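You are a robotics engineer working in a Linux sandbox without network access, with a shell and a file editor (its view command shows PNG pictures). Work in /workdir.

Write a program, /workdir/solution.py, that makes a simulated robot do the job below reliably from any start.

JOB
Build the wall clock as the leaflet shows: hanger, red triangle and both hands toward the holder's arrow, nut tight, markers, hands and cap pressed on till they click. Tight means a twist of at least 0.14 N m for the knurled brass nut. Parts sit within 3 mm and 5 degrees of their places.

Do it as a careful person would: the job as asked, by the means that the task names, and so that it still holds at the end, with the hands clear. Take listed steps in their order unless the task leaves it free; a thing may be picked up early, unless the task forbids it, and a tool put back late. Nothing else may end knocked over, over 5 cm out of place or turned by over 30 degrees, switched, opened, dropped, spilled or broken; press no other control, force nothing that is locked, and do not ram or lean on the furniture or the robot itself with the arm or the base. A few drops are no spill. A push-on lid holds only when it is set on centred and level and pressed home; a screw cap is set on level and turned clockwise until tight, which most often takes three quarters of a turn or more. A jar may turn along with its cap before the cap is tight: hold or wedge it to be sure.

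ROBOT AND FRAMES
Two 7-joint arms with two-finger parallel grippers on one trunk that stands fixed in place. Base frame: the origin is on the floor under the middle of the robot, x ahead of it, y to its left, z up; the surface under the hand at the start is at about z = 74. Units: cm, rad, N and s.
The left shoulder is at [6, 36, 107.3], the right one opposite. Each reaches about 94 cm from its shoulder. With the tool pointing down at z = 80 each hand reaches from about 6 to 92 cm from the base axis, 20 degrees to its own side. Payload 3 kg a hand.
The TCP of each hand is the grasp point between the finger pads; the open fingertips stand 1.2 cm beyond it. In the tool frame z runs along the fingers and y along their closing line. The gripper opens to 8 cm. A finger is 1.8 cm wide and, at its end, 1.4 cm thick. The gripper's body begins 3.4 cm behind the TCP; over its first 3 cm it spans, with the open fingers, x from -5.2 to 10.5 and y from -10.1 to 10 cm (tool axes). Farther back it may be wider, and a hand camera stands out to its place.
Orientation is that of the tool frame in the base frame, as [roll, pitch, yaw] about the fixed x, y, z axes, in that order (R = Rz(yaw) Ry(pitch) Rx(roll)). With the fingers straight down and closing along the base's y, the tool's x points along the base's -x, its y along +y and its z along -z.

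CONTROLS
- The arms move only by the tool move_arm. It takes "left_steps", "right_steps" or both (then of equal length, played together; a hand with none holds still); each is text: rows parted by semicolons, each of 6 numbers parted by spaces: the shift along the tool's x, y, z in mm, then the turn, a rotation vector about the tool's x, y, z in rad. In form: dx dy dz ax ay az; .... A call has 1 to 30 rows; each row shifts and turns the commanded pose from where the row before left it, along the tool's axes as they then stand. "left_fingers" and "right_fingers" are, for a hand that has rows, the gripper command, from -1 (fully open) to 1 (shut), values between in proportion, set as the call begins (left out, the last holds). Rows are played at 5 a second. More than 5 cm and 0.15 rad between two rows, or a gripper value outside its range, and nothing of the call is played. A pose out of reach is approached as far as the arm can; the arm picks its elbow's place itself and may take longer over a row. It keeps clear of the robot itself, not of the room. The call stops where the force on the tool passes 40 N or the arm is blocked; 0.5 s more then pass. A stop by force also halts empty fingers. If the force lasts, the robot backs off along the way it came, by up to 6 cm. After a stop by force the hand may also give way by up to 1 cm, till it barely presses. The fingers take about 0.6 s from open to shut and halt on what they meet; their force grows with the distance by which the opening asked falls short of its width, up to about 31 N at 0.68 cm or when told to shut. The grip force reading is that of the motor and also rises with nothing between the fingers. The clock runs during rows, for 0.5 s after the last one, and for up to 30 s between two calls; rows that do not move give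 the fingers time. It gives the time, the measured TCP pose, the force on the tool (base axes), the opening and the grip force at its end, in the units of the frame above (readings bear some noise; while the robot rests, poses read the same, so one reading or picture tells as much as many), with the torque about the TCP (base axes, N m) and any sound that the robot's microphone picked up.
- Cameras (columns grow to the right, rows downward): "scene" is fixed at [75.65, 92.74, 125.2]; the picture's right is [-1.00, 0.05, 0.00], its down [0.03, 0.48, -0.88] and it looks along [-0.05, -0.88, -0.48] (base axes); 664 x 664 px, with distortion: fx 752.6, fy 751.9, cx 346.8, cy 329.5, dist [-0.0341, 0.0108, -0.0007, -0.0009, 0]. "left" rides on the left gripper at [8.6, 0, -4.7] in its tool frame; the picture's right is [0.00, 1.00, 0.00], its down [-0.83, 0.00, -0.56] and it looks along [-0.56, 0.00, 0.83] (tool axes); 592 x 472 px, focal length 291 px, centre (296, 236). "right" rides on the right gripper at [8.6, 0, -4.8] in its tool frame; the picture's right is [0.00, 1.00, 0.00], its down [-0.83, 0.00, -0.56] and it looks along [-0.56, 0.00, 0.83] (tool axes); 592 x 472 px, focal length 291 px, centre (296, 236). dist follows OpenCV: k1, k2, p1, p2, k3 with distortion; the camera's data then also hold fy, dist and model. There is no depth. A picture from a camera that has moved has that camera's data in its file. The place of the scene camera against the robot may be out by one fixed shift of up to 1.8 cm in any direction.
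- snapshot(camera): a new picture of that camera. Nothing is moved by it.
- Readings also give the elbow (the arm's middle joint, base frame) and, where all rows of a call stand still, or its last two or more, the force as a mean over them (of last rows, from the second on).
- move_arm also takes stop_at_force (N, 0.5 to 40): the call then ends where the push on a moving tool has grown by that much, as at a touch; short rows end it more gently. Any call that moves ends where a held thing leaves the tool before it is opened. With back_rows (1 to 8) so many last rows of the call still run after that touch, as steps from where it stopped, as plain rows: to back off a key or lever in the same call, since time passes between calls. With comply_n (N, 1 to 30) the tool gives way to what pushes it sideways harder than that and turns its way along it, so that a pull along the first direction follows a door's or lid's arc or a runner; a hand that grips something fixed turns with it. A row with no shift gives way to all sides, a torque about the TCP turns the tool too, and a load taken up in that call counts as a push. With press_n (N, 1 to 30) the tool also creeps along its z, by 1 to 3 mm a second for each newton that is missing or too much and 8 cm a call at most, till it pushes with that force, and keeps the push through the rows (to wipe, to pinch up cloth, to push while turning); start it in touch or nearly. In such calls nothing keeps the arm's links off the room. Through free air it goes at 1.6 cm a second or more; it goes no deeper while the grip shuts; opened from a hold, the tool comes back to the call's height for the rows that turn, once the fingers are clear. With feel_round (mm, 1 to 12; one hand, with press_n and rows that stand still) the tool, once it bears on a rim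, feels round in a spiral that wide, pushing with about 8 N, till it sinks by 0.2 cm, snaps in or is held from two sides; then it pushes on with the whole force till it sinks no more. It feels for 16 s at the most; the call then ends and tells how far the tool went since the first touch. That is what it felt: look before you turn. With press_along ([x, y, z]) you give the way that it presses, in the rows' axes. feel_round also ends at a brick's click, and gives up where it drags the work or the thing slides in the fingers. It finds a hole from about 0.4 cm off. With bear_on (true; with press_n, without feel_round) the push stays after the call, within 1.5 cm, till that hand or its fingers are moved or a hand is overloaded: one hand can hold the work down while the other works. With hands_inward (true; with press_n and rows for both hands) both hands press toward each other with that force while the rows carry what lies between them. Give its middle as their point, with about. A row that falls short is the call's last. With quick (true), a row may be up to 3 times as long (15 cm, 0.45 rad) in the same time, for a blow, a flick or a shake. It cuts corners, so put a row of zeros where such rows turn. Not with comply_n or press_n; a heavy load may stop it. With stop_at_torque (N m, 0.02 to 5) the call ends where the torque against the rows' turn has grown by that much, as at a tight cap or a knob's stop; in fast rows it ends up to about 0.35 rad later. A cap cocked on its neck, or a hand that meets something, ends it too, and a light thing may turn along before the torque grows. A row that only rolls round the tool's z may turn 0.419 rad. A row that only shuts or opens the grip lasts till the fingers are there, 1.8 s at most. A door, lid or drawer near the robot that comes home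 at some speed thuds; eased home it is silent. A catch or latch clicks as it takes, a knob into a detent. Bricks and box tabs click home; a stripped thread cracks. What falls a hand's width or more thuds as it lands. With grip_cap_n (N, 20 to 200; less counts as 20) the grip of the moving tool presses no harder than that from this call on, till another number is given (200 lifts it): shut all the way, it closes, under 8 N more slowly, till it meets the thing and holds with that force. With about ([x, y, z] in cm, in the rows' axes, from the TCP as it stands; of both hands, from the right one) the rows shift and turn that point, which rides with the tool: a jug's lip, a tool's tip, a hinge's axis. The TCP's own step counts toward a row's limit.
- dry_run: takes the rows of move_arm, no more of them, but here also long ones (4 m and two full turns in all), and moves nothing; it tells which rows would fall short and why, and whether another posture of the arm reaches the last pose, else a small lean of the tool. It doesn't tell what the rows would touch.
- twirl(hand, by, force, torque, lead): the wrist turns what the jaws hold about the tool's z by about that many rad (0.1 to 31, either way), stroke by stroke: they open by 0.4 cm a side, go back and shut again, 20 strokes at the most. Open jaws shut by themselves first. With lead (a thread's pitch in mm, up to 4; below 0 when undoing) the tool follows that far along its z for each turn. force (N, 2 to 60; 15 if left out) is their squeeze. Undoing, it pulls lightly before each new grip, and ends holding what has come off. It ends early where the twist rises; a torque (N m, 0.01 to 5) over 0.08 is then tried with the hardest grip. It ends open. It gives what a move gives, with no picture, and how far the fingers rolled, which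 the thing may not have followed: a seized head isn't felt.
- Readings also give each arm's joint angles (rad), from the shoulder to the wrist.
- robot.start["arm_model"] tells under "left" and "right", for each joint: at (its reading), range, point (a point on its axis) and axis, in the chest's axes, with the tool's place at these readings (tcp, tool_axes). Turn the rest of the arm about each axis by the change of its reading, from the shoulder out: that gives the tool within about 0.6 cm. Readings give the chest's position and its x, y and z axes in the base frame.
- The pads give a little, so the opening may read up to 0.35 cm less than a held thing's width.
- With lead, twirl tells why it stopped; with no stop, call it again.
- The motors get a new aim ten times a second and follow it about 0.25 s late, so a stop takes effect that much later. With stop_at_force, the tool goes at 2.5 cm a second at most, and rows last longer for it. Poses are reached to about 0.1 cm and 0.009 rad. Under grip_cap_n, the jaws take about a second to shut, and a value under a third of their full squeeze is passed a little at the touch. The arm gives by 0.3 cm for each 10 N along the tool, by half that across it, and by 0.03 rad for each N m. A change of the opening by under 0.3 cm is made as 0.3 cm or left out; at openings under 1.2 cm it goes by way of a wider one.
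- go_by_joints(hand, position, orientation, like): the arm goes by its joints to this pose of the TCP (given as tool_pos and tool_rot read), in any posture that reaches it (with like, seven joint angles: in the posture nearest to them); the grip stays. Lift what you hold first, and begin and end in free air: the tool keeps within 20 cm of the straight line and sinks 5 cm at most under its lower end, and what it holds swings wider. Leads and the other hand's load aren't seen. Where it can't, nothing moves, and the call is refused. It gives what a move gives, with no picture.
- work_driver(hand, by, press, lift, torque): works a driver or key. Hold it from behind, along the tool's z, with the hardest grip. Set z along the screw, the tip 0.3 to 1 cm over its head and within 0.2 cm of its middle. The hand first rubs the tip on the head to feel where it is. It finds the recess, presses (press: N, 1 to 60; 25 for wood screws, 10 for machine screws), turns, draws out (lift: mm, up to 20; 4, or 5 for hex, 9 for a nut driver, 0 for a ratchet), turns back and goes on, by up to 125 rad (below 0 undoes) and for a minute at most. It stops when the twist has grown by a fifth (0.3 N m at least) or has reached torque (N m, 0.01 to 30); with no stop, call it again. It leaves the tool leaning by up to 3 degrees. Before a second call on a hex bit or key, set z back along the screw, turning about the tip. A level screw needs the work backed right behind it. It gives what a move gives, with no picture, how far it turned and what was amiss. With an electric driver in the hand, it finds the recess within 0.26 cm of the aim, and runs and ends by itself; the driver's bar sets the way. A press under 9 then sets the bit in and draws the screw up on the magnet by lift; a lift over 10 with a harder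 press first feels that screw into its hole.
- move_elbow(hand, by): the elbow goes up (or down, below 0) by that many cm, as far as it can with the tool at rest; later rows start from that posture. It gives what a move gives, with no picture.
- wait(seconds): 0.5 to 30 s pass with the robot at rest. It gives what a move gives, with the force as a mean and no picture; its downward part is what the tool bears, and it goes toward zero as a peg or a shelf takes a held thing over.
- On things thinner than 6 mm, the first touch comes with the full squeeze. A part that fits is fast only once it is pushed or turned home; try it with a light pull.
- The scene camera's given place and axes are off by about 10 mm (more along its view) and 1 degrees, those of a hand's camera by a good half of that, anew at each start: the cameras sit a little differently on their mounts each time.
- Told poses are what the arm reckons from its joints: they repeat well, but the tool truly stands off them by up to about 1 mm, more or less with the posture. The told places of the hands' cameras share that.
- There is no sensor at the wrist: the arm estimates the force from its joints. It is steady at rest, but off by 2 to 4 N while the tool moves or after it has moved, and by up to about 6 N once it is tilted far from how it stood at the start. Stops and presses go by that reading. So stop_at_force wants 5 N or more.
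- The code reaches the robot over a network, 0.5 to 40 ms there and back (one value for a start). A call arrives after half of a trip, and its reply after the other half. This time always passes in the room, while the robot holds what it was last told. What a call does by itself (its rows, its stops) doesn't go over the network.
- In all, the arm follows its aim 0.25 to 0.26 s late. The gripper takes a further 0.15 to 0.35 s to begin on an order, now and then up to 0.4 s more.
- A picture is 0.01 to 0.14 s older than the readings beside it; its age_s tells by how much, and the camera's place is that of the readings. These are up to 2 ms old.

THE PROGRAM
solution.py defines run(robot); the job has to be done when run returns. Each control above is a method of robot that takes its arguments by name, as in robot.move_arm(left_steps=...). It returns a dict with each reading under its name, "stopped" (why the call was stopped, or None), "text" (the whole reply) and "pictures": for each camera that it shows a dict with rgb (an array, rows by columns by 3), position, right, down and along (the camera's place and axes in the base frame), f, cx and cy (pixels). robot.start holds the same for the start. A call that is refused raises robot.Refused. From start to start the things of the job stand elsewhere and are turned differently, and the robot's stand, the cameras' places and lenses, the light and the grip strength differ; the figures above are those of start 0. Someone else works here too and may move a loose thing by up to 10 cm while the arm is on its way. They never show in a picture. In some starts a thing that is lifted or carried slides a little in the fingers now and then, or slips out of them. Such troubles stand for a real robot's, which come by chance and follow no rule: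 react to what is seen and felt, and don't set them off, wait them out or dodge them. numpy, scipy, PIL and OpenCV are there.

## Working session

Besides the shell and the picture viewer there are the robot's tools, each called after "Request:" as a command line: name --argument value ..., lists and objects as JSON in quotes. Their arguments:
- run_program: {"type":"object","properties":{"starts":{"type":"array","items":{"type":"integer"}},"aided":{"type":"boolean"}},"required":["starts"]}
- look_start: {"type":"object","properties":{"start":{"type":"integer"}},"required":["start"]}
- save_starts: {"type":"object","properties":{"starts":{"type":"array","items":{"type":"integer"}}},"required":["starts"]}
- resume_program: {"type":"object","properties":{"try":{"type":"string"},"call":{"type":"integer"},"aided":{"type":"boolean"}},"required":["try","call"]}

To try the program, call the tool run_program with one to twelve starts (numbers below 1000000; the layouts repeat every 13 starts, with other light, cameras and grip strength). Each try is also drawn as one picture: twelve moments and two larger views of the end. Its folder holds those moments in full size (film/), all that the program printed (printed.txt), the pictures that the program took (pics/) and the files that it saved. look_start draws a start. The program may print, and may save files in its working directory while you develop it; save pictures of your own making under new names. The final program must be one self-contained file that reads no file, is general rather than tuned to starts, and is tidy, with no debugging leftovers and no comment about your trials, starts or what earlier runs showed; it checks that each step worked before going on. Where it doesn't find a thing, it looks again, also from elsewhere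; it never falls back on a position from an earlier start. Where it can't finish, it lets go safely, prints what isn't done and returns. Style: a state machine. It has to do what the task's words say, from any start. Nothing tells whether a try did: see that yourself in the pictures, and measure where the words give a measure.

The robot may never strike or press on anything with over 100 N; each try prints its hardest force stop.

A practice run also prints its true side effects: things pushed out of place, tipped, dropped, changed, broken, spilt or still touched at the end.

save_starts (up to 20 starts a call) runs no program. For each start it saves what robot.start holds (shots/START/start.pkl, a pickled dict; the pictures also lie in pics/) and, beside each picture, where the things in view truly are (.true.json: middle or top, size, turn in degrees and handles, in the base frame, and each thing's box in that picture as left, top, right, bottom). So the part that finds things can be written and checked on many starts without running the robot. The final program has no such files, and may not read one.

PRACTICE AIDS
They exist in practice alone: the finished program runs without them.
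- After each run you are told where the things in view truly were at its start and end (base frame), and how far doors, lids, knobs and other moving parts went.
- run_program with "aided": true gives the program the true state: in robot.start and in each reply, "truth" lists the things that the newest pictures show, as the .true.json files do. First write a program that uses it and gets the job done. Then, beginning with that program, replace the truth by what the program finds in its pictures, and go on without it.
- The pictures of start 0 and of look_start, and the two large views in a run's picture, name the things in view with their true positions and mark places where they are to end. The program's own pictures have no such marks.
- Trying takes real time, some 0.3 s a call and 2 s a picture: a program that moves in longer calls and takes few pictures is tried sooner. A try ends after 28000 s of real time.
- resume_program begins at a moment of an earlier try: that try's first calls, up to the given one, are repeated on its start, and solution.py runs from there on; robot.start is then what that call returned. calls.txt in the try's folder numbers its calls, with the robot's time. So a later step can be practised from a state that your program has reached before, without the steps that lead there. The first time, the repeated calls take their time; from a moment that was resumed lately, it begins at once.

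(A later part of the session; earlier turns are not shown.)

```bash
cd /workdir && cat src/p5*.py src/p7*.py
```

```text
# ----------------------------------------------------------------------------- finding things

HALF_TURN = np.radians(np.arange(-90, 90, 3))
ROUGH = (8, 5, 3, 2)                                      # edge reaches from a coarse match on


def find_board(view, face, near, radius, heights=(0.0,)):
    """A wooden board with its top at the height of near; its yaw is known up to half a turn."""
    pose, score = max((match(view, "wood", face, near[:3] + height * UP, radius, HALF_TURN)
                       for height in heights), key=lambda found: found[1])
    pose, support = fit([view], Shape(WARM).polygon(face, 0, count=20), pose,
                        (1, 1, 0.05 + np.ptp(heights), 0, 0, 0.1), (5, 3, 2))
    return pose if score > 0.7 and support > 0.6 else None


def find_holder(view, near, radius):
    """The holder, with its x along the arrow, in the view of a camera not yet calibrated."""
    pose = find_board(view, HOLDER_FACE, near, radius, heights=(-2, -1, 0, 1, 2))
    if pose is None:
        return None
    for candidate in (pose, pose + [0, 0, 0, 0, 0, np.pi]):
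        if view.share(on(candidate, ARROW), "red") > 0.3:
            return level(candidate, wrap(candidate[5]))
    return None


def find_dial(view, near, radius):
    """The dial without markers, its face at about the height of near."""
    pose, score = match(view, "blue", circle(DIAL_RADIUS), near, radius, rim=1.0)
    if score < 0.3:
        return None
    pose = snap(view, Shape().ring(DIAL_RADIUS, 0, count=90), pose, 2.0)
    rings = np.vstack([HOLES[k] + circle(0.75) for k in GOLD_HOLES])
    triangle = np.array([(4.7, 0.5, 0), (4.7, -0.5, 0), (4.7, 0, 0), (5.2, 0, 0), (5.7, 0, 0)])
    poses = [level(pose, yaw) for yaw in np.radians(np.arange(-180, 180, 1.5))]
    pose = max(poses, key=lambda p: view.share(on(p, rings), "wood") + view.share(on(p, triangle), "red"))
    pose, support = fit([view], dial_shape(bare=True), pose, (1, 1, 1, 0.01, 0.01, 0.1), (2.5, 2, 1.5, 1.5))
    return pose if support > 0.5 and view.share(on(pose, triangle), "red") > 0.2 else None


def find_movement(view, near, radius):
    """Roughly where the movement stands on its foot, at the height of near."""
    pose, score = match(view, "black", MOVEMENT_FACE, near[:3] + 1.6 * UP, radius, HALF_TURN[15:45], 0.15, 0.9)
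    pose = snap(view, CASE, moved(pose, up=-1.6), 1.2)
    pose, support = fit([view], CASE, pose, (1, 1, 0.3, 0, 0, 0.3), ROUGH)
    return pose if score > 0.5 and support > 0.5 else None


def face_hanger(views, pose):
    """Turns the movement's pose by quarter turns till its x points at the hanger."""
    poses = [pose + [0, 0, 0, 0, 0, k * np.pi / 2] for k in range(4)]
    evidence = []
    for candidate in poses:
        seen = []
        for view in views:
            _, pixels, normals = visible_outline(view, HANGER, candidate)
            steps = np.arange(-3, 3.1, 0.5)[None, :, None] * normals[:, None]
            if len(pixels):
                profile = view.sample(pixels[:, None] + steps, cv2.GaussianBlur(view.rgb, (0, 0), 1.0))
                seen.extend(np.linalg.norm(profile[:, 3:] - profile[:, :-3], axis=2).max(1))
        evidence.append(np.percentile(seen, 40) if seen else 0.0)
    runner_up, best = np.argsort(evidence)[-2:]
    return poses[best] if evidence[best] > 1.6 * evidence[runner_up] else None


def find_stock(view, tray, near, radius):
    """A tray's pose, and by kind the poses of the parts that wait in their places on it."""
    pose = find_board(view, rectangle(*tray.size), near, radius)
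    if pose is None:
        return None
    ways = []
    for way in (pose, pose + [0, 0, 0, 0, 0, np.pi]):
        found = {part: [scan([view], part, [level(place, way[5])], 0.4) for place in on(way, part.slots)]
                 for part in SMALL_PARTS if part.tray is tray}
        ways.append((way, {part: [p for p, score in own if score > 0.25] for part, own in found.items()}))
    return max(ways, key=lambda way: sum(map(len, way[1].values())))


def resting_poses(part, place, fine=False):
    """The ways in which a part can lie on level ground, with its middle over a place."""
    spins = np.arange(0, TURN, 0.07 if fine else 0.2)
    poses = [level(place)] if part.pin else []            # with its pin in a hole
    for tilt in part.rests:
        if np.sin(tilt) < 0.1:
            turns = [(spin, 0) for spin in spins] if part.blade else [(0, 0)]
        elif part.body:
            turns = [(way, spin) for way in np.arange(0, TURN, np.pi / 4) for spin in np.arange(24) * TURN / 24]
        else:
            turns = [(way, spin * np.pi / 2) for way in np.arange(0, TURN, np.pi / (24 if fine else 12))
                     for spin in ((1, -1) if part.blade else (0,))]
        for way, spin in turns:
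            axes = rotation(0, 0, way) @ rotation(0, tilt, 0) @ rotation(0, 0, spin)
            middle = axes[:, 2] * min(part.height, MOVEMENT_TOP) / 2
            poses.append(thing_pose(place[:3] - [middle[0], middle[1], (part.hull @ axes[2]).min()], axes))
    return poses


def turned_over(part, pose):
    return thing_pose(on(pose, part.height * UP), thing_axes(pose) @ rotation(FLIPPED, 0, 0))


def swivelled(part, pose, hinge):
    """The poses to which a part may slide between pads that close along a hinge."""
    pinch = on(pose, (part.height - part.bite / 2) * UP)
    tips = [rotation(*angle * hinge) for angle in np.linspace(-0.36, 0.36, 13 if part.body else 7)]
    return [thing_pose(pinch + tip @ (pose[:3] - pinch), tip @ thing_axes(pose) @ rotation(0, 0, turn))
            for tip in tips for turn in np.linspace(-0.6, 0.6, 31)]


def measure(views, part, pose):
    """Measures a part that may have slid.  It tilts only if the edges ask for it; one view can't tell its height."""
    rise, turn = 0.3 * (len(views) > 1), 0.15 * bool(part.blade)
    best, support = fit(views, part.shape, pose, (0.08, 0.08, rise / 3, 0, 0, turn / 3), (3, 2, 1.5))
    margin = 0.1 if gap(best, pose) < 0.15 else 0.0
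    starts = [pose, snap(views[0], part.shape, pose, 0.7)]
    if part.blade:
        starts.append(scan(views, part, swivelled(part, pose, hand_axes(*views[0].hand[3:])[:, 1]), 0.5)[0])
    for start in starts:
        other, share = fit(views, part.shape, start, (0.3, 0.3, rise, 0.15, 0.15, turn), ROUGH)
        if share > support + margin:
            best, support, margin = other, share, 0.0
    return best, support


def points_so(views, part, pose):
    """The share of a clock hand's blade that is seen where a pose has it; its hub alone fits any turn."""
    return fit(views, part.pointer, pose, (0.02, 0.02, 0, 0, 0, 0.005), (1.5,))[1] if part.pointer else 1.0


def find_on_seat(views, part, seat, least=0.45, anyhow=False):
    """A part's pose on its seat; with anyhow also where it has stuck on its way there, or turned far."""
    heights = np.arange(0, part.entry + 0.1, 0.15) if anyhow else part.resting + np.array([0, 0.15, 0.3])
    turns = [0] if not part.blade else np.arange(-31, 32) * 0.1 if anyhow else np.arange(-12, 13) * 0.04
    pose, score = scan(views, part, [seat + [0, 0, height, 0, 0, turn] for height in heights for turn in turns], 0.1)
    pose, support = fit(views, part.shape, pose, (0.05, 0.05, 0.15, 0.05, 0.05, 0.1 * bool(part.blade)))
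    return pose if score > 0.2 and support > least and points_so(views, part, pose) > 0.5 else None


def finger_edges(opening):
    """Points and tangents, in the tool frame, on the edges of the dark finger pads."""
    share = np.linspace(0, 1, 6)[:, None]
    points, tangents = [], []
    for side in (1, -1):
        for start, end in np.array(PAD_EDGES) + [0, opening / 2, 0]:
            points.append((start + share * (end - start)) * [1, side, 1])
            tangents.append(np.tile((end - start) * [side, 1, side], (len(share), 1)))
    return np.vstack(points), np.vstack(tangents)


def calibrate(views, holder, mount):
    """Finds a camera's mount error, and the holder's pose, from the holder's and the pads' edges.

    Returns both, and the share of those edges that they explain.
    """
    numbers, offset = np.r_[mount, holder], np.mean([view.offset for view in views], 0)
    for view in views:
        view.offset = offset
    for holder_reach, pad_reach in ((3, 0), (1.6, 0), (0.8, 0), (0.3, 0), (0.2, 10), (0.2, 5), (0.15, 3), (0.15, 2)):
        sightings, expected = [], 0
        for view in views:
            view.set_mount(numbers)
            points, pixels, normals = visible_outline(view, HOLDER, numbers[6:])
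            reach = max(2.0, holder_reach * view.scale(numbers[6:]))
            if len(points):
                edge, found = view.edges(pixels, normals, reach, WARM)
                sightings.append((view, True, points[found], edge[found], normals[found], reach))
                expected += len(points)
            if pad_reach:
                points, tangents = finger_edges(view.opening)
                points, ahead = view.from_tool(points), view.from_tool(points + tangents)
                pixels, normals = view.across(points, ahead - points)
                edge, found = view.edges(pixels, normals, pad_reach, DARK)
                sightings.append((view, False, points[found], edge[found], normals[found], pad_reach))
                expected += len(points)

        def misses(trial):
            parts = []
            for view, of_holder, points, edge, normals, reach in sightings:
                view.set_mount(trial)
                off = ((view.project(on(trial[6:], points) if of_holder else points) - edge) * normals).sum(1)
                parts.append(softened(off * (0.5 if of_holder else 1.0), max(0.3, reach / 7)))
            return np.concatenate(parts)

        numbers = least_squares(misses, numbers, x_scale=[1, 1, 1, 0.03, 0.03, 0.03] * 2, ftol=1e-5).x
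    return numbers[:6], numbers[6:], np.count_nonzero(np.abs(misses(numbers)) < 0.45) / expected


# ------------------------------------------------------------------------ what is on the table

def prism(pose, size, top, bottom=0.0, rounding=0.0):
    """An upright solid: x, y, yaw, half length, half width, corner radius, bottom and top."""
    return [pose[0], pose[1], pose[5], size[0] / 2, size[1] / 2, rounding, pose[2] + bottom, pose[2] + top]


def pillar(place, radius, top, bottom=0.0):
    return prism(level(place), (2 * radius, 2 * radius), top, bottom, radius)


def part_solids(part, pose):
    solids = [pillar(pose, part.radius, SHAFT_TIP if part.body else part.height)]
    if part.blade:
        solids.append(prism(level(on(pose, (part.blade / 2, 0, 0)), pose[5]), (part.blade, 1.0), 0.25))
    if part.body:
        solids.append(prism(pose, (2 * part.body, 2 * part.body), MOVEMENT_TOP))
    return solids


class Room:
    """Solids that stand on the table."""

    def __init__(self, solids):
        self.solids = np.array([prism(np.zeros(6), (999, 999), 0, -9), *solids])
        self.bottoms, self.tops = self.solids[:, 6], self.solids[:, 7]

    def aside(self, points):
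        """How far each point lies from each solid, as seen from above."""
        x, y, yaw, length, width, rounding = self.solids.T[:6]
        dx, dy = points[:, :1] - x, points[:, 1:2] - y
        along = np.abs(dx * np.cos(yaw) + dy * np.sin(yaw)) - length + rounding
        across = np.abs(dy * np.cos(yaw) - dx * np.sin(yaw)) - width + rounding
        return beyond(along, across) - rounding

    def clearance(self, balls):
        z = balls[:, 2:3]
        return (beyond(self.aside(balls), np.maximum(self.bottoms - z, z - self.tops)) - balls[:, 3:]).min()

    def dip(self, balls):
        """How far some balls that reach into the ground must rise to be clear of it."""
        lift = 0.0
        for _ in range(4):
            clearance = self.clearance(balls + [0, 0, lift, 0])
            if clearance >= 0 or lift > 1.4:
                break
            lift += 0.01 - clearance
        return lift

    def headroom(self, balls, margin):
        """How far some balls must rise to pass over everything near them."""
        near = self.aside(balls) < balls[:, 3:] + margin
        return (np.where(near, self.tops, 0).max(1) + margin + balls[:, 3] - balls[:, 2]).max()

    def tallest(self, place, reach):
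        return self.tops[self.aside(np.array([place]))[0] < reach].max()

    def floors(self, place, reach):
        """The heights of the broad surfaces within reach of a place."""
        aside = self.aside(np.array([place]))[0]
        buried = max(self.tops[(aside < -reach) & (self.bottoms < 1)])
        broad = (aside < reach) & (self.solids[:, 3:5].min(1) > 2) & (self.tops >= buried)
        return np.unique(self.tops[broad].round(1))

    def hover(self, part, pose):
        """How far a part lies over the nearest floor, or under it; a pin may be in a hole."""
        lows = [on(pose, part.hull)[:, 2].min(), *([pose[2]] if tilt_of(pose) < 0.2 else [])]
        return min((low - floor for low in lows for floor in self.floors(pose, part.extent)), key=abs)

    def bodies(self, floor):
        """The corners of the solids that rise above a floor."""
        ring = circle(1.0)[:, :2]
        for x, y, yaw, length, width, rounding, bottom, top in self.solids[self.tops > floor + 0.3]:
            outline = np.sign(ring.round(6)) * [length - rounding, width - rounding] + (rounding + 0.1) * ring
            corners = np.c_[outline, np.zeros(len(ring))]
            yield np.vstack([on(level((x, y, z), yaw), corners) for z in (max(bottom, floor), top)])


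def beyond(a, b):
    """The signed distance from a corner, given those from its two sides."""
    return np.hypot(np.maximum(a, 0), np.maximum(b, 0)) + np.minimum(np.maximum(a, b), 0)


class Bench:
    """The poses of the things as they were last seen."""

    def __init__(self):
        self.holder = self.stand = self.dial = None
        self.movement = None              # once it is in its pocket
        self.dial_on = False
        self.trays = {}
        self.stock = {}                   # by kind, the parts that wait to be picked
        self.fitted = []                  # (part, hole) of what is on the dial

    @property
    def filled(self):
        return [hole for _, hole in self.fitted if hole is not None]

    def seat(self, part, hole=None):
        """Where a part is to end."""
        if self.dial_on:
            place = on(self.dial, np.zeros(3) if hole is None else HOLES[hole]) + (part.seat - DIAL_SEAT) * UP
            return level(place, self.holder[5] + wrap(self.dial[5] - self.holder[5]) / 2)
        foot = on(self.holder, POCKET) if self.movement is None else self.movement[:3]
        return level(foot + (part.seat - POCKET_FLOOR) * UP, self.holder[5])

    def dial_turn(self):
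        """The turn that the dial still needs.  The nut will take up the pocket's play clockwise."""
        return wrap(self.holder[5] - 0.6 * POCKET_PLAY - self.dial[5])

    def room(self, without=None):
        pocket = level(on(self.holder, POCKET), self.holder[5])
< truncated lines 300-318 >
...IAL_SEAT, (0.3, 0.3, 0.1, 0.003, 0.003, 0.05)
        elif self.movement is not None:
            name, shape, z, spread = "movement", IN_POCKET, POCKET_FLOOR, (0.3, 0.3, 0.01, 0, 0, 0.05)
        else:
            name, shape, z, spread = "holder", HOLDER, HOLDER_TOP, (0.1, 0.1, 0.05, 0, 0, 0)
        before = getattr(self, name)
        pose, support = fit([view], shape, level((*before[:2], z), before[5]), spread, ROUGH)
        seen = support > (0.45 if gap(pose, before) < 0.2 else 0.7)
        if seen:
            setattr(self, name, pose)
        return seen

    def take_stock(self, view, tray):
        """Notes where a tray and its parts are, and returns whether it is seen."""
        found = find_stock(view, tray, view.middle(tray.top), 30)
        if found is not None:
            self.trays[tray] = found[0]
            self.stock.update(found[1])
        return found is not None

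    def strays(self, views, part, place, radius, fine=False):
        """How a part may lie loose near a place: (pose, score) for each ground and tilt, the likeliest first."""
        room, found = self.room(), []
        lookalikes = [on(self.dial, HOLES[k] + circle(1.25 if k in GOLD_HOLES else 0.7)) for k in range(12)]
        if part.colour in ("white", "steel"):
            tab = np.array([(x, y, 0.25 - POCKET_FLOOR) for x, y in rectangle(2.7, 2.7)])
            lookalikes += [on(self.holder, screw + tab) for screw in SCREWS]
        extent = 2.0 if part.pointer and not fine else None
        for floor in room.floors(place, radius):
            poses = resting_poses(part, np.r_[place[:2], floor], fine)
            ledge = part.flat and any(floor + 0.3 < top < floor + 1.6 for top in room.floors(place, radius))
            for over in (0, 1.3) if ledge else (0,):      # it may lie behind a low edge, or lean on it
                blind = [view.without([*room.bodies(floor + over), *lookalikes]) for view in views]
                found += [(pose, score) for pose, score in rank(blind, part, poses, radius, extent)
                          if score > 0.1 and floor in room.floors(pose, part.extent)]
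        kinds = {}
        for pose, score in sorted(found, key=lambda stray: -stray[1]):
            kinds.setdefault((round(pose[2], 1), round(tilt_of(pose), 1)), (pose, score))
        return list(kinds.values())

    def suspects(self, view, part, spot):
        """The places round a spot where a part seems to lie, the likeliest first."""
        tiles = [spot + (x, y, 0) for x, y in product((-9, -3, 3, 9), repeat=2)]
        found = [stray for tile in tiles for stray in self.strays([view], part, tile, 3.3)[:1]]
        places = [pose for pose, score in sorted(found, key=lambda stray: -stray[1]) if score > 0.2]
        return [place for k, place in enumerate(places) if all(gap(place, other) > 1.5 for other in places[:k])]


# ----------------------------------------------------------------------------------- planning

SPINS = np.arange(-12, 12) * np.pi / 12
PART_LEAN = 0.35                          # shows the held part and its seat well
SEAT_LEANS = (-0.25, 1.25)
TABLE_LEANS = np.linspace(-0.55, 0.84, 9)
SPARE_PLACES = [np.array([x, y, 0.0]) for x in range(63, 85, 3) for y in range(-42, 49, 3)]
SEATED_LINES = np.radians([62, 69])       # of the cradle at the holder: in reach, clear of its posts


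@dataclass
class Grasp:
    hold: Hold
    pose: np.ndarray                      # the part's
    hand: np.ndarray
    way: np.ndarray                       # from there to where the hand comes from and leaves
    opening: float
    grazing: bool                         # the fingertips go down to the ground


def pinches(part, pose):
    """Ways to take a part between the pads: cost, the hand's pose, and the width there."""
    if tilt_of(pose) > 0.25 and not part.blade:
        pose = np.r_[pose[:5], bearing(pose[3:5]) - np.pi / 2]
    axes, upright = thing_axes(pose), tilt_of(pose) < 0.25 or part.body
    waist = part.height / 2 + (part.height / 2 - 0.45 * min(part.bite, part.height)) * np.sign(axes[2, 2] + 0.5)
    for spin in SPINS if abs(axes[2, 2]) > 0.9 else np.arange(-36, 36) * np.pi / 36:
        for lean in PART_LEAN + np.arange(-45, 45) * 0.07:
            own = axes @ hand_axes(spin, lean)
            over_blade = part.blade and abs(np.sin(spin)) > 0.2
            if own[2, 2] > -0.35 or abs(own[2, 1]) > 0.45 or over_blade and abs(lean) > 1.0:
                continue
            if upright and abs(lean) < 0.65 or over_blade or part.body:
                place = on(pose, (part.height - part.bite + tip_depth(lean)) * UP)
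            else:
                place = on(pose, waist * UP) - 0.55 * own[:, 2]
            if (on(pose, (part.blade, 0, 0)) - place) @ own[:, 2] < -2.9:      # it would meet the gripper's body
                continue
            cost = abs(lean - PART_LEAN * (not part.body)) + 2 * abs(own[2, 1])
            cost += 0.1 * abs(abs(spin) - np.pi / 4) * bool(part.pointer)
            yield cost, np.r_[place, attitude(own)], 2 * part.radius
    if abs(axes[2, 2]) < 0.3:             # on its side it can also be taken end to end, or by its blade
        spots = [(4, (0, 0, (part.height - part.pin) / 2), part.height + part.pin)]
        spots += [(6, (share * part.blade, 0, 0.1), 0.1) for share in (0.45, 0.75) if part.pointer]
        for (cost, spot, width), side, lean, aside in product(spots, (-1, 1), TABLE_LEANS, (0, -0.45, 0.45)):
            hand = hand_pose(on(pose, spot), bearing(axes[:, 2]) + side * np.pi / 2, lean, (aside, 0, 0.55))
            yield cost + abs(lean) + abs(aside), hand, width


def grasps(room, arms, part, pose, enough=np.inf):
    """The pinches that an arm reaches and that touch nothing else, the best first."""
    found = []
    for cost, hand, width in pinches(part, pose):
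        own = hand_axes(*hand[3:])
        for extra, slack, way in ((0, 1.3, 2 * UP), (0.2, 0.6, 2 * UP), (0.5, 0.6, -4 * own[:, 2])):
            balls = hand_balls(hand, width + slack)
            lift = room.dip(balls[FINGERTIPS])
            grazing = bool(room.clearance(balls[FINGERTIPS] - [0, 0, 0.1, 0]) < 0)
            passing = np.vstack([balls + np.r_[shift + lift * UP, 0] for shift in (0, way / 2, way, way + 3 * UP)]
                                + [hand_balls(moved(hand, up=lift + 0.05), width)[FINGERTIPS]])
            if lift < 0.55 + 0.8 * part.flat * np.sin(tilt_of(pose)) and room.clearance(passing) >= 0:
                if grazing and part.flat:         # it takes the pads' very ends, or their corners, right at its middle
                    cost = 6 * min(abs(hand[4]), 0.1 + abs(abs(hand[4]) - 0.6))
                cost += 3 * max(0, 0.25 - room.clearance(passing + [0, 0, 0.25, 0]))
                for arm in arms:
                    wound = arm.wound(moved(hand, up=lift))
                    if arm.reaches(wound) and arm.reaches(moved(wound, way, up=3)):
                        grasp = Grasp(Hold(arm, part, width, wound, pose), pose, wound, way, width + slack, grazing)
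                        twist = arm.sign * (wound[3] - arm.outward(wound)) - np.pi / 2 * bool(part.body)
                        found.append((cost + extra + lift + 0.03 * abs(twist) + 0.1 * arms.index(arm), grasp))
                break
        if len(found) >= enough:
            break
    return [grasp for _, grasp in sorted(found, key=lambda choice: choice[0])]


def placements(room, hold, seats):
    """The holes, and poses of the hand, that would set a held part on."""
    arm, part = hold.arm, hold.part
    hidden = part.pointer and abs(hold.spin) > 1.15       # its blade, by the fingers
    if SEAT_LEANS[0] < hold.lean < SEAT_LEANS[1] and abs(hold.axes[1, 2]) < 0.3 and not hidden:
        for turn, (hole, seat) in product(sorted(SPINS, key=abs)[:1 if part.blade else None], seats.items()):
            hand = hold.hand_for(moved(seat, up=part.sink[1]), arm.outward(seat) + turn)
            if arm.reaches(hand) and room.clearance(hand_balls(hand, hold.width + 0.9)) >= 0:
                yield hole, hand


def repeats(hand, tried):
    """How often a pose of the hand was tried before."""
    return sum(gap(hand, other) < 1 and abs(wrap(hand[3] - other[3])) < 0.6 for other in tried)


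def choose_grasp(room, arms, part, pose, seats, tried):
    """A grasp that leads to a seat or, failing that, one with which the part can be laid down better, if any."""
    choices = sorted(grasps(room, arms, part, pose), key=lambda grasp: repeats(grasp.hand, tried))
    direct = ((grasp, hand) for grasp in choices for _, hand in islice(placements(room, grasp.hold, seats), 1))
    for grasp, hand in islice(direct, 12):
        if grasp.hold.arm.could_go(moved(grasp.hand, up=8), grasp.hand, moved(hand, up=4), hand):
            return grasp
    for grasp in choices[:24]:
        if grasp.hold.arm.could_go(moved(grasp.hand, up=8), grasp.hand):
            return grasp
    return None


def passable(room, arm, stations):
    """Whether a hand with shut fingers has room, and its arm the reach, for some poses."""
    return all(arm.reaches(at) and room.clearance(hand_balls(at, 0)) >= 0 for at in stations) \
        and arm.could_go(moved(stations[0], up=4), stations[0], stations[-1])


def choose_drag(room, arms, part, pose):
    """For a part that can't be pinched: an arm, its pose with a fingertip on the part, and a shift into the open."""
    hull = on(pose, part.hull)
    body = hull[part.hull[:, 0] < part.radius + 0.1]
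    top = body[body[:, 2] > body[:, 2].max() - 0.1].mean(0)
    under = (room.aside(np.array([top]))[0] < 0) & (room.tops < top[2])       # it may lean on a low edge
    floor = max(hull[:, 2].min(), room.tops[under].max())
    walls, options = room.tops > floor + 0.15, []
    for length, way in product((2.0, 4.0, 7.0), SPINS[::2]):
        shift = length * heading(way)
        spaces = np.array([room.aside(hull + share * shift)[:, walls].min(0) for share in np.linspace(0, 1, 9)])
        ground = room.tops[(room.aside(np.array([top + shift]))[0] < -1) & ~walls].max()
        if np.all(spaces > np.minimum(spaces[0], 0) - 0.05) and ground > floor - 0.15:
            pinchable = bool(grasps(room, arms, part, moved(pose, shift), 1))
            options.append((min(room.aside(body + shift)[:, walls].min(), 3) - 0.1 * length + 5 * pinchable, shift))
    for _, shift in sorted(options, key=lambda option: -option[0]):
        for lean, turn, arm in product((0, 0.3, 0.55, 0.8), sorted(SPINS[::2], key=abs), arms):
            hand = arm.wound(hand_pose(top + 0.4 * UP, arm.outward(top) + turn, lean, (-0.5 * bool(lean), 0, 0.8)))
            stations = [moved(hand, share * shift, up) for share in (0, 0.5, 1) for up in (0.05, 1.5, 4)]
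            if passable(room, arm, stations):
                return arm, hand, shift
    raise Trouble(f"the {part.name} can't be reached")


def choose_shove(room, arms, part, pose):
    """For a clock hand on edge, given room: an arm, its pose beside the hub, and the shift that tips it upright."""
    axis = thing_axes(pose)[:, 2]
    if part.pointer and abs(axis[2]) < 0.5:
        shift = -2.4 * heading(bearing(axis))
        start = on(pose, part.height * UP) - 0.5 * shift + (0.3 + tip_depth(0)) * UP
        for arm, turn in product(arms, (0, np.pi)):
            hand = arm.wound(hand_pose(start, bearing(axis) + turn))
            stations = [moved(hand, share * shift, up) for share in (0, 0.5, 1) for up in (0, 1.5, 4)]
            if passable(room, arm, stations):
                return arm, hand, shift
    return None


def resting_place(room, hold, attempt):
    """The hand's pose that lays a held part on free table: as upright as it will stay, and easy to take again."""
    arm, part, now, options = hold.arm, hold.part, hold.arm.pose, []
    steady = part.rests[1] if part.pin else 0.0           # set on its pin, a marker would topple and roll
    crowding = [(room.tallest(place, part.extent + 4), room.tallest(place, 12)) for place in SPARE_PLACES]
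    free = [(place, far) for place, (near, far) in zip(SPARE_PLACES, crowding) if near < 0.1]
    leans = [*TABLE_LEANS, *np.clip([hold.lean - steady, hold.lean + steady], *TABLE_LEANS[[0, -1]])]
    for lean, roll in product(leans, (0, -0.35, 0.35)):
        axes = hand_axes(0, lean, roll) @ hold.axes
        tilt, low = np.arccos(np.clip(axes[2, 2], -1, 1)), (part.hull @ axes[2]).min()
        for (place, crowd), azimuth in product(free, now[3] + SPINS[::3]):
            top = azimuth + bearing(axes[:, 2])
            astray = abs(wrap(top - arm.outward(place) - arm.sign * (1.6, 0.5, 3.3)[attempt % 3]))
            cost = 3 * abs(tilt - steady) + abs(roll) + 0.05 * abs(azimuth - now[3]) + 0.5 * np.sin(tilt) * astray
            cost += 0.05 * crowd + 0.01 * gap(place, now) + 0.05 * max(0, gap(place, arm.shoulder) - 64)
            options.append((cost, place - low * UP, azimuth, lean, roll, top if tilt > 0.6 else None))
    for _, place, azimuth, lean, roll, top in sorted(options, key=lambda option: option[0]):
        if top is not None and room.tallest(place + 8 * heading(top), 6) > 0.1:  # the next grasp's camera goes there
            continue
        hand = arm.wound(hand_pose(place, azimuth, lean, hold.place, roll))
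        balls = hand_balls(hand, hold.width + 1.3)
        lift = room.dip(balls[FINGERTIPS])
        if lift < 0.35 and room.clearance(balls + [0, 0, lift, 0]) >= 0 and arm.reaches(hand) \
                and arm.could_go(moved(hand, up=4), hand):
            return moved(hand, up=lift)
    raise Trouble(f"there is no place to lay the {part.name} down")


def low_route(room, hold, goal):
    """A way that carries a held part low, so that it would not fall far."""
    way = hold.arm.route(hold.arm.pose, goal, 1.8)
    heights = []
    for hand in way:
        pose, extent = hold.pose_at(hand), hold.part.extent + 0.5
        low = on(pose, hold.part.hull)[:, 2].min()
        balls = np.vstack([hand_balls(hand, hold.width), [*pose[:2], low + extent, extent]])
        heights.append(hand[2] + max(room.headroom(balls, 1.0), 3.0 - low))
    way[:, 2] = maximum_filter1d(heights, 3)
    way[-1, 2] = max(way[-1, 2], goal[2])
    return [*way, goal]


def dial_grasp(arms, dial, turn):
    """How far to push the dial toward the right hand first, and the cradle that takes it there."""
    toward = -heading(arms[1].outward(dial))
    lines = np.arange(0.5, bearing(-toward) + 0.6, 0.02)
    for push in np.r_[0, np.arange(0.6, 6.7, 0.2)]:
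        for lean in (Cradle.LEAN, 0.62, 0.7, 0.76, 0.82, 0.87):
            cradles = [Cradle(arms, dial[:3] + push * toward, line, lean) for line in lines]
            cradles = [cradle for cradle in cradles
                       if all(arm.stretch(cradle.pose(arm, up=up)) <= FULL_STRETCH for arm in arms for up in (0, 3))]
            if cradles:
                return push * toward, min(cradles, key=lambda cradle: abs(cradle.line + turn - SEATED_LINES.mean()))
    raise Trouble("the dial is out of reach")
```

```bash
cd /workdir && sed -n 143,300p runs/073_start106/log.txt | cut -c1-190
```

```text
STATE pick_part red spacer call 91 t 166.8
   #92 r 22 [84.73 -3.6   7.48] F [ 0.3 -0.6  1.7] tz 0.03 op 4.08 0.1 right=-0.02
   LOOK v034 right [84.82 -3.59  7.54 16.39 24.12 -0.09]
   FIT pick_part [34] [ 84.86  -3.48   1.62   0.     0.   -88.41] d [ 0.07  0.08 -0.01  0.    0.    0.  ] 0.91 T spacer [84.8, -3.5, 75.8] -88.0 0
   #94 r 5 [84.73 -3.52  4.35] F [ 1.3 -0.6  1.8] tz 0.16 op 4.08 0.0
   LOOK v035 right [84.82 -3.51  4.41 16.9  24.01 -0.09]
   FIT pick_part [34, 35] [ 84.85  -3.47   1.6    0.     0.   -88.41] d [-0.01  0.01 -0.02  0.    0.    0.  ] 0.94 T spacer [84.8, -3.5, 75.8] -88.0 0
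   #96 r 6 [84.77 -3.41  2.45] F [1.4 0.2 0.4] tz 0.27 op 4.08 0.1 stop_at_force=12
      err [ 0.01  0.07  0.08 -0.15 -0.17 -0.03]
   #97 r 8 [84.77 -3.42  2.46] F [1.2 1.3 0.9] tz 0.19 op 2.49 3.7 grip_cap_n=200 right=0.4
   #98 r 4 [84.77 -3.44  4.42] F [ 1.2  0.5 -0.2] tz -0.22 op 2.49 4.0
STATE carry_part red spacer call 98 t 179.4
   #99 dry_run every row is in reach
   #100 r 18 [76.79  9.01  7.36] F [ 0.7 -0.4 -0.6] tz 0.02 op 2.38 0.0 STOP stopped in row 10 (right hand): the held thing left the tool; the commanded pose is now the measured one
PRINT red spacer: the right arm was stopped: stopped in row 10 (right hand): the held thing left the tool; the commanded pose is now the measured one
STATE recover red spacer call 100 t 182.0
   #101 r 7 [75.57  8.28 14.58] F [0.1 1.2 0.5] tz -0.02 op 2.38 0.2
STATE find_part red spacer call 101 t 183.9
   #102 r 12 [61.34 -9.94 35.12] F [ 1.1 -1.2  1. ] tz 0.18 op 7.96 0.1 right=-1.0
   LOOK v036 right [61.43 -9.93 35.18 -0.11 34.49  0.09]
   MOVED red rubber spacer [75.5, 5.4, 75.1] -114.0 0
   FIT find_board [36] [ 82.31 -12.63   0.84   0.     0.   -88.42] d [0.08 0.09 0.04 0.   0.   1.58] 1.00 
   FIT find_board [36] [ 62.41 -11.06   1.47   0.     0.   -91.03] d [ 0.04 -0.1   0.07  0.    0.   -1.03] 1.00 
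   #104 go_by_joints (None, 'right', array([-0.5,  0.3,  0. ,  2. , -0. ,  0.9, -3.1]))
   #105 r 5 [ 58.97 -65.99  23.97] F [ 0.  -0.2  0.1] tz 0.24 op 7.96 0.0
   #106 l 18 [69.81 11.65 17.15] F [ 1.5 -0.3 -1.3] tz 0.05 op 8.0 0.1 left=-1.0
   LOOK v037 left [ 69.81  11.65  17.22 -21.2   34.32   0.32]
   #108 l 7 [71.42  7.14  8.89] F [ 2.2 -0.5 -1.3] tz 0.07 op 8.0 0.0 left=-1.0
   LOOK v038 left [ 71.42   7.14   8.96 -23.61  34.32  -0.21]
   #110 l 13 [75.86  5.59  9.46] F [3.  2.5 2.2] tz -0.04 op 8.0 0.2 left=-1.0
   LOOK v039 left [75.86  5.59  9.53 28.02 -0.   -0.21]
   MEAS [38, 39] [75.54  5.38  0.96  0.    0.    0.  ] d [0.   0.03 0.06 0.   0.   0.  ] 0.97 T spacer [75.5, 5.4, 75.1] -114.0 0
   SCAN examine [38, 39] [75.54  5.38  0.96  0.    0.    0.  ] 0.80 T spacer [75.5, 5.4, 75.1] -114.0 0
   MEAS [38, 39] [75.54  5.38  0.97  0.34  0.27 30.  ] d [  0.07   0.06  -0.41  10.36 -17.1    0.  ] 0.91 T spacer [75.5, 5.4, 75.1] -114.0 0
   SCAN examine [38, 39] [75.54  5.38  0.97  0.34  0.27 30.  ] 0.80 T spacer [75.5, 5.4, 75.1] -114.0 0
   MEAS [38, 39] [75.54  5.39  0.97  0.93  0.63  7.5 ] d [  0.07   0.04  -0.41   3.54 -19.25   0.  ] 0.91 T spacer [75.5, 5.4, 75.1] -114.0 0
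   SCAN examine [38, 39] [75.54  5.39  0.97  0.93  0.63  7.5 ] 0.79 T spacer [75.5, 5.4, 75.1] -114.0 0
   MEAS [38, 39] [75.54  5.38  0.96  0.95  0.58 22.5 ] d [  0.13   0.06   0.48   8.62 -17.95   0.  ] 0.93 T spacer [75.5, 5.4, 75.1] -114.0 0
   SCAN examine [38, 39] [75.54  5.38  0.96  0.95  0.58 22.5 ] 0.79 T spacer [75.5, 5.4, 75.1] -114.0 0
   GRASP none
STATE drag_part red spacer call 111 t 210.2
   #112 dry_run every row is in reach
   #113 l 13 [75.54  5.34  3.96] F [2.9 1.2 2. ] tz 0.03 op 0.89 0.0 left=1.0 grip_cap_n=20
   #114 l 18 [75.56  5.39  2.49] F [1.9 2.1 2.8] tz 0.15 op 0.0 21.0 stop_at_force=5 STOP stopped in row 15 (left hand): the force on the tool changed by as much as was asked; the commanded 
      err [ 0.02  0.05  0.56  0.06  0.   -0.  ]
   #115 l 3 [75.56  5.38  2.49] F [1.5 2.2 4.6] tz 0.14 op 0.0 21.1
   #116 l 10 [73.92  6.27  2.47] F [4.7 0.5 4.9] tz 0.09 op 0.0 20.3 stop_at_force=15
      err [ 0.09 -0.11 -0.02 -0.06  0.11 -0.01]
   #117 l 4 [73.78  6.35  6.29] F [ 3.1  0.3 -0.2] tz 0.18 op 0.0 20.7
   #118 l 4 [73.78  6.35  6.3 ] F [3.2 0.3 0. ] tz 0.19 op 2.0 0.1 left=0.5
STATE find_part red spacer call 118 t 240.2
   #119 l 22 [58.68 65.89 23.91] F [2.4 0.7 1. ] tz 0.15 op 2.0 0.0
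   #120 r 19 [61.42 -9.98 35.16] F [ 0.9 -1.2  1.4] tz 0.05 op 7.96 0.0 right=-1.0
   LOOK v040 right [61.51 -9.97 35.22  0.23 34.26 -0.32]
   MOVED red rubber spacer [74.7, 5.9, 75.1] -114.0 0
   FIT find_board [40] [ 82.27 -12.6    0.84   0.     0.   -88.37] d [-0.14  0.03  0.04  0.    0.    1.63] 1.00 
   FIT find_board [40] [ 62.38 -11.04   1.48   0.     0.   -91.12] d [-0.17  0.08  0.08  0.    0.   -1.12] 1.00 
   #122 go_by_joints (None, 'right', array([-0.6,  0.3,  0.1,  1.9, -0. ,  0.9, -3.1]))
   #123 r 5 [ 58.84 -66.14  23.92] F [-0.3  0.1 -0.3] tz 0.17 op 7.96 0.0
   #124 l 19 [67.11  9.41 16.97] F [ 1.1 -0.8  0.2] tz 0.14 op 8.0 0.1 left=-1.0
   LOOK v041 left [ 67.11   9.41  17.04 -23.84  34.43   0.49]
   #126 l 7 [70.59  7.53  8.95] F [ 1.4 -1.  -0.9] tz 0.19 op 8.0 0.0 left=-1.0
   LOOK v042 left [ 70.59   7.53   9.02 -23.84  34.49  -0.09]
   #128 l 14 [75.07  5.99  9.37] F [1.9 0.1 0.7] tz 0.04 op 8.0 0.0 left=-1.0
   LOOK v043 left [75.07  5.99  9.44 27.9   0.   -0.03]
   MEAS [42, 43] [74.65  5.86  0.94  0.    0.    0.  ] d [-0.    0.02  0.04  0.    0.    0.  ] 0.96 T spacer [74.7, 5.9, 75.1] -114.0 0
   SCAN examine [42, 43] [74.65  5.86  0.94  0.    0.    0.  ] 0.81 T spacer [74.7, 5.9, 75.1] -114.0 0
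   MEAS [42, 43] [74.65  5.86  0.94  0.11  0.41 45.  ] d [  0.05   0.06  -0.44  14.29 -13.77   0.  ] 0.93 T spacer [74.7, 5.9, 75.1] -114.0 0
   SCAN examine [42, 43] [74.65  5.86  0.94  0.11  0.41 45.  ] 0.80 T spacer [74.7, 5.9, 75.1] -114.0 0
   MEAS [42, 43] [74.65  5.86  0.95  0.48  0.61  7.5 ] d [  0.07   0.03  -0.43   3.1  -19.27   0.  ] 0.92 T spacer [74.7, 5.9, 75.1] -114.0 0
   SCAN examine [42, 43] [74.65  5.86  0.95  0.48  0.61  7.5 ] 0.79 T spacer [74.7, 5.9, 75.1] -114.0 0
   MEAS [42, 43] [74.64  5.86  0.94  1.36  1.7  15.  ] d [  0.3    0.12   0.04  11.74 -37.04   0.  ] 0.92 T spacer [74.7, 5.9, 75.1] -114.0 0
   SCAN examine [42, 43] [74.64  5.86  0.94  1.36  1.7  15.  ] 0.81 T spacer [74.7, 5.9, 75.1] -114.0 0
   GRASP none
STATE drag_part red spacer call 129 t 274.9
   #130 dry_run every row is in reach
   #131 l 7 [74.65  5.82  3.98] F [1.6 0.5 1.4] tz 0.03 op 4.0 0.1 left=1.0 grip_cap_n=20
   #132 l 19 [74.68  5.82  2.48] F [1.9 1.7 1. ] tz 0.11 op 0.0 21.5 stop_at_force=5 STOP stopped in row 17 (left hand): the force on the tool changed by as much as was asked; the commanded 
      err [0.03 0.   0.55 0.11 0.   0.  ]
   #133 l 3 [74.69  5.82  2.47] F [1.7 1.7 3.2] tz 0.11 op 0.0 21.0
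   #134 l 10 [72.75  5.81  2.49] F [4.1 1.1 2.8] tz 0.11 op 0.0 21.7 stop_at_force=15
      err [ 0.06 -0.01  0.02  0.    0.06 -0.06]
   #135 l 4 [72.71  5.81  6.36] F [2.2 1.6 0.3] tz 0.06 op 0.0 22.1
   #136 l 4 [72.72  5.8   6.35] F [2.  1.7 0.3] tz 0.07 op 2.0 0.1 left=0.5
STATE find_part red spacer call 136 t 306.7
   #137 l 23 [59.13 65.98 23.96] F [ 1.1  0.3 -1. ] tz 0.09 op 2.0 0.2
   #138 r 19 [ 61.34 -10.04  35.14] F [ 0.3 -0.7  0.5] tz -0.01 op 7.96 0.0 right=-1.0
   LOOK v044 right [ 61.43 -10.03  35.2   -0.11  34.32  -0.21]
   MOVED red rubber spacer [73.6, 5.8, 75.1] -114.0 0
   FIT find_board [44] [ 82.29 -12.63   0.84   0.     0.   -88.4 ] d [-0.08  0.08  0.04  0.    0.    1.6 ] 1.00 
   FIT find_board [44] [ 62.4  -11.06   1.48   0.     0.   -91.09] d [-0.12 -0.1   0.08  0.    0.   -1.09] 1.00 
   #140 go_by_joints (None, 'right', array([-0.7,  0.3,  0.2,  2. , -0.1,  0.9, -3.1]))
   #141 r 5 [ 58.91 -65.92  23.92] F [ 1.1 -0.3  0. ] tz 0.27 op 7.96 0.0
   #142 l 19 [65.86  8.97 17.02] F [ 0.7 -0.5 -0.3] tz 0.04 op 8.0 0.1 left=-1.0
   LOOK v045 left [ 65.86   8.97  17.09 -24.24  34.09   0.21]
   #144 l 7 [69.68  7.44  8.92] F [1.6 0.4 0.6] tz 0.06 op 8.0 0.1 left=-1.0
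   LOOK v046 left [ 69.68   7.44   8.99 -24.41  34.49  -0.21]
   #146 l 14 [74.18  5.89  9.01] F [ 1.2 -0.5  0.8] tz -0.02 op 8.0 0.0 left=-1.0
   LOOK v047 left [74.18  5.89  9.08 27.5   0.   -0.09]
   MEAS [46, 47] [73.61  5.78  0.99  0.    0.    0.  ] d [ 0.01 -0.01  0.09  0.    0.    0.  ] 0.97 T spacer [73.6, 5.8, 75.1] -114.0 0
   SCAN examine [46, 47] [73.61  5.78  0.99  0.    0.    0.  ] 0.83 T spacer [73.6, 5.8, 75.1] -114.0 0
   MEAS [46, 47] [73.61  5.78  0.99 -0.31 -0.76 67.5 ] d [-0.02  0.12 -0.39 18.22 -8.44  0.  ] 0.95 T spacer [73.6, 5.8, 75.1] -114.0 0
   SCAN examine [46, 47] [73.61  5.78  0.99 -0.31 -0.76 67.5 ] 0.83 T spacer [73.6, 5.8, 75.1] -114.0 0
   MEAS [46, 47] [73.61  5.78  0.99  0.11 -0.27 60.  ] d [ -0.01   0.11  -0.39  17.48 -10.3    0.  ] 0.96 T spacer [73.6, 5.8, 75.1] -114.0 0
   SCAN examine [46, 47] [73.61  5.78  0.99  0.11 -0.27 60.  ] 0.82 T spacer [73.6, 5.8, 75.1] -114.0 0
   MEAS [46, 47] [73.61  5.79  0.99  1.17  0.28  0.  ] d [  0.14  -0.01   0.51   1.17 -19.77   0.  ] 0.95 T spacer [73.6, 5.8, 75.1] -114.0 0
   SCAN examine [46, 47] [73.61  5.79  0.99  1.17  0.28  0.  ] 0.84 T spacer [73.6, 5.8, 75.1] -114.0 0
   GRASP none
STATE drag_part red spacer call 147 t 339.3
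   #148 dry_run every row is in reach
   #149 l 7 [73.6   5.84  4.  ] F [ 3.5 -0.7  0.5] tz 0.01 op 3.49 0.1 left=1.0 grip_cap_n=20
   #150 l 19 [73.59  5.85  2.51] F [ 2.9 -1.7  1.7] tz 0.17 op 0.0 24.5 stop_at_force=5 STOP stopped in row 16 (left hand): the force on the tool changed by as much as was asked; the command
      err [-0.01  0.01  0.58 -0.    0.    0.  ]
   #151 l 3 [73.59  5.85  2.5 ] F [ 2.9 -1.6  3.8] tz 0.16 op 0.0 24.6
   #152 l 10 [71.62  5.83  2.48] F [ 3.1 -0.5  3.3] tz 0.15 op 0.0 24.8 stop_at_force=15
      err [ 0.03 -0.02 -0.02  0.   -0.   -0.13]
   #153 l 4 [71.64  5.84  6.36] F [0.9 0.  0. ] tz 0.07 op 0.0 24.7
   #154 l 4 [71.64  5.84  6.36] F [1.  0.  0.1] tz 0.07 op 2.0 0.0 left=0.5
STATE find_part red spacer call 154 t 373.0
   #155 l 22 [59.04 65.95 23.81] F [ 2.2 -0.1  0.4] tz -0.02 op 2.0 0.1
   #156 r 19 [61.3  -9.99 35.22] F [ 1.7 -1.1  0.5] tz -0.03 op 7.96 0.1 right=-1.0
   LOOK v048 right [61.39 -9.98 35.28  0.   34.21  0.09]
   MOVED red rubber spacer [72.5, 5.8, 75.1] -114.0 0
   FIT find_board [48] [ 82.31 -12.61   0.83   0.     0.   -88.39] d [-0.02  0.09  0.03  0.    0.    1.61] 1.00 
   FIT find_board [48] [ 62.42 -11.06   1.48   0.     0.   -91.08] d [-0.06 -0.11  0.08  0.    0.   -1.08] 1.00 
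   #158 go_by_joints (None, 'right', array([-0.6,  0.3,  0. ,  1.9, -0. ,  0.9, -3.1]))
   #159 r 5 [ 58.94 -65.93  23.96] F [ 0.1 -1.4  1.6] tz 0.19 op 7.96 0.0
   #160 l 19 [64.89  8.91 17.17] F [-0.1  0.1 -1. ] tz 0.16 op 8.0 0.1 left=-1.0
   LOOK v049 left [ 64.89   8.91  17.24 -24.92  34.32  -0.03]
   #162 l 7 [68.37  7.49  8.16] F [1.2 0.1 0.1] tz 0.06 op 8.0 0.1 left=-1.0
   LOOK v050 left [ 68.37   7.49   8.23 -24.47  34.38  -0.03]
   #164 l 14 [72.92  5.87  9.45] F [ 1.4 -0.1  1.3] tz 0.0 op 8.0 0.0 left=-1.0
   LOOK v051 left [72.92  5.87  9.52 27.22 -0.11 -0.03]
   MEAS [50, 51] [72.44  5.75  0.94  0.    0.    0.  ] d [ 0.01 -0.    0.04  0.    0.    0.  ] 0.95 T spacer [72.5, 5.8, 75.1] -114.0 0
   SCAN examine [50, 51] [72.44  5.75  0.94  0.    0.    0.  ] 0.82 T spacer [72.5, 5.8, 75.1] -114.0 0
   MEAS [50, 51] [72.45  5.75  0.94  0.16  0.25 15.  ] d [  0.08   0.02  -0.44   5.35 -19.12   0.  ] 0.91 T spacer [72.5, 5.8, 75.1] -114.0 0
   SCAN examine [50, 51] [72.45  5.75  0.94  0.16  0.25 15.  ] 0.81 T spacer [72.5, 5.8, 75.1] -114.0 0
   MEAS [50, 51] [72.44  5.75  0.94  0.49  0.65  7.5 ] d [  0.08   0.01  -0.44   3.11 -19.23   0.  ] 0.90 T spacer [72.5, 5.8, 75.1] -114.0 0
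   SCAN examine [50, 51] [72.44  5.75  0.94  0.49  0.65  7.5 ] 0.80 T spacer [72.5, 5.8, 75.1] -114.0 0
   MEAS [50, 51] [72.44  5.75  0.94 -0.11  0.63 30.  ] d [  0.13   0.09   0.46   9.92 -16.73   0.  ] 0.90 T spacer [72.5, 5.8, 75.1] -114.0 0
   SCAN examine [50, 51] [72.44  5.75  0.94 -0.11  0.63 30.  ] 0.81 T spacer [72.5, 5.8, 75.1] -114.0 0
   GRASP none
STATE drag_part red spacer call 165 t 405.0
   #166 dry_run every row is in reach
   #167 l 7 [72.46  5.79  3.92] F [ 0.8  1.7 -0.4] tz 0.11 op 4.0 0.1 left=1.0 grip_cap_n=20
   #168 l 18 [72.47  5.82  2.49] F [ 1.4 -0.6  1. ] tz 0.14 op 0.0 20.5 stop_at_force=5 STOP stopped in row 15 (left hand): the force on the tool changed by as much as was asked; the command
      err [ 0.01  0.03  0.56  0.11 -0.06  0.07]
   #169 l 3 [72.47  5.82  2.48] F [ 1.1 -0.9  2.9] tz 0.15 op 0.0 21.0
   #170 l 10 [74.46  5.74  2.47] F [1.2 1.4 4.1] tz 0.05 op 0.0 21.0 stop_at_force=15
      err [-0.01 -0.08 -0.01  0.    0.    0.  ]
   #171 l 4 [74.48  5.79  6.36] F [ 3.4  0.  -0.3] tz -0.05 op 0.0 21.3
   #172 l 4 [74.48  5.79  6.36] F [ 3.4 -0.3 -0.5] tz -0.05 op 2.0 0.1 left=0.5
STATE find_part red spacer call 172 t 438.8
   #173 l 23 [59.06 65.95 24.03] F [ 3.7 -1.7 -0.4] tz 0.13 op 2.0 0.1
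   #174 r 19 [ 61.4  -10.06  35.12] F [ 1.5 -0.5  1.2] tz 0.0 op 7.96 0.1 right=-1.0
   LOOK v052 right [ 61.49 -10.05  35.18   0.17  34.38  -0.09]
   FIT find_board [52] [ 82.28 -12.63   0.85   0.     0.   -88.35] d [ 0.03 -0.03  0.05  0.    0.    1.65] 1.00 
   FIT find_board [52] [ 62.38 -11.08   1.49   0.     0.   -91.06] d [-0.01  0.02  0.09  0.    0.   -1.06] 1.00 
```

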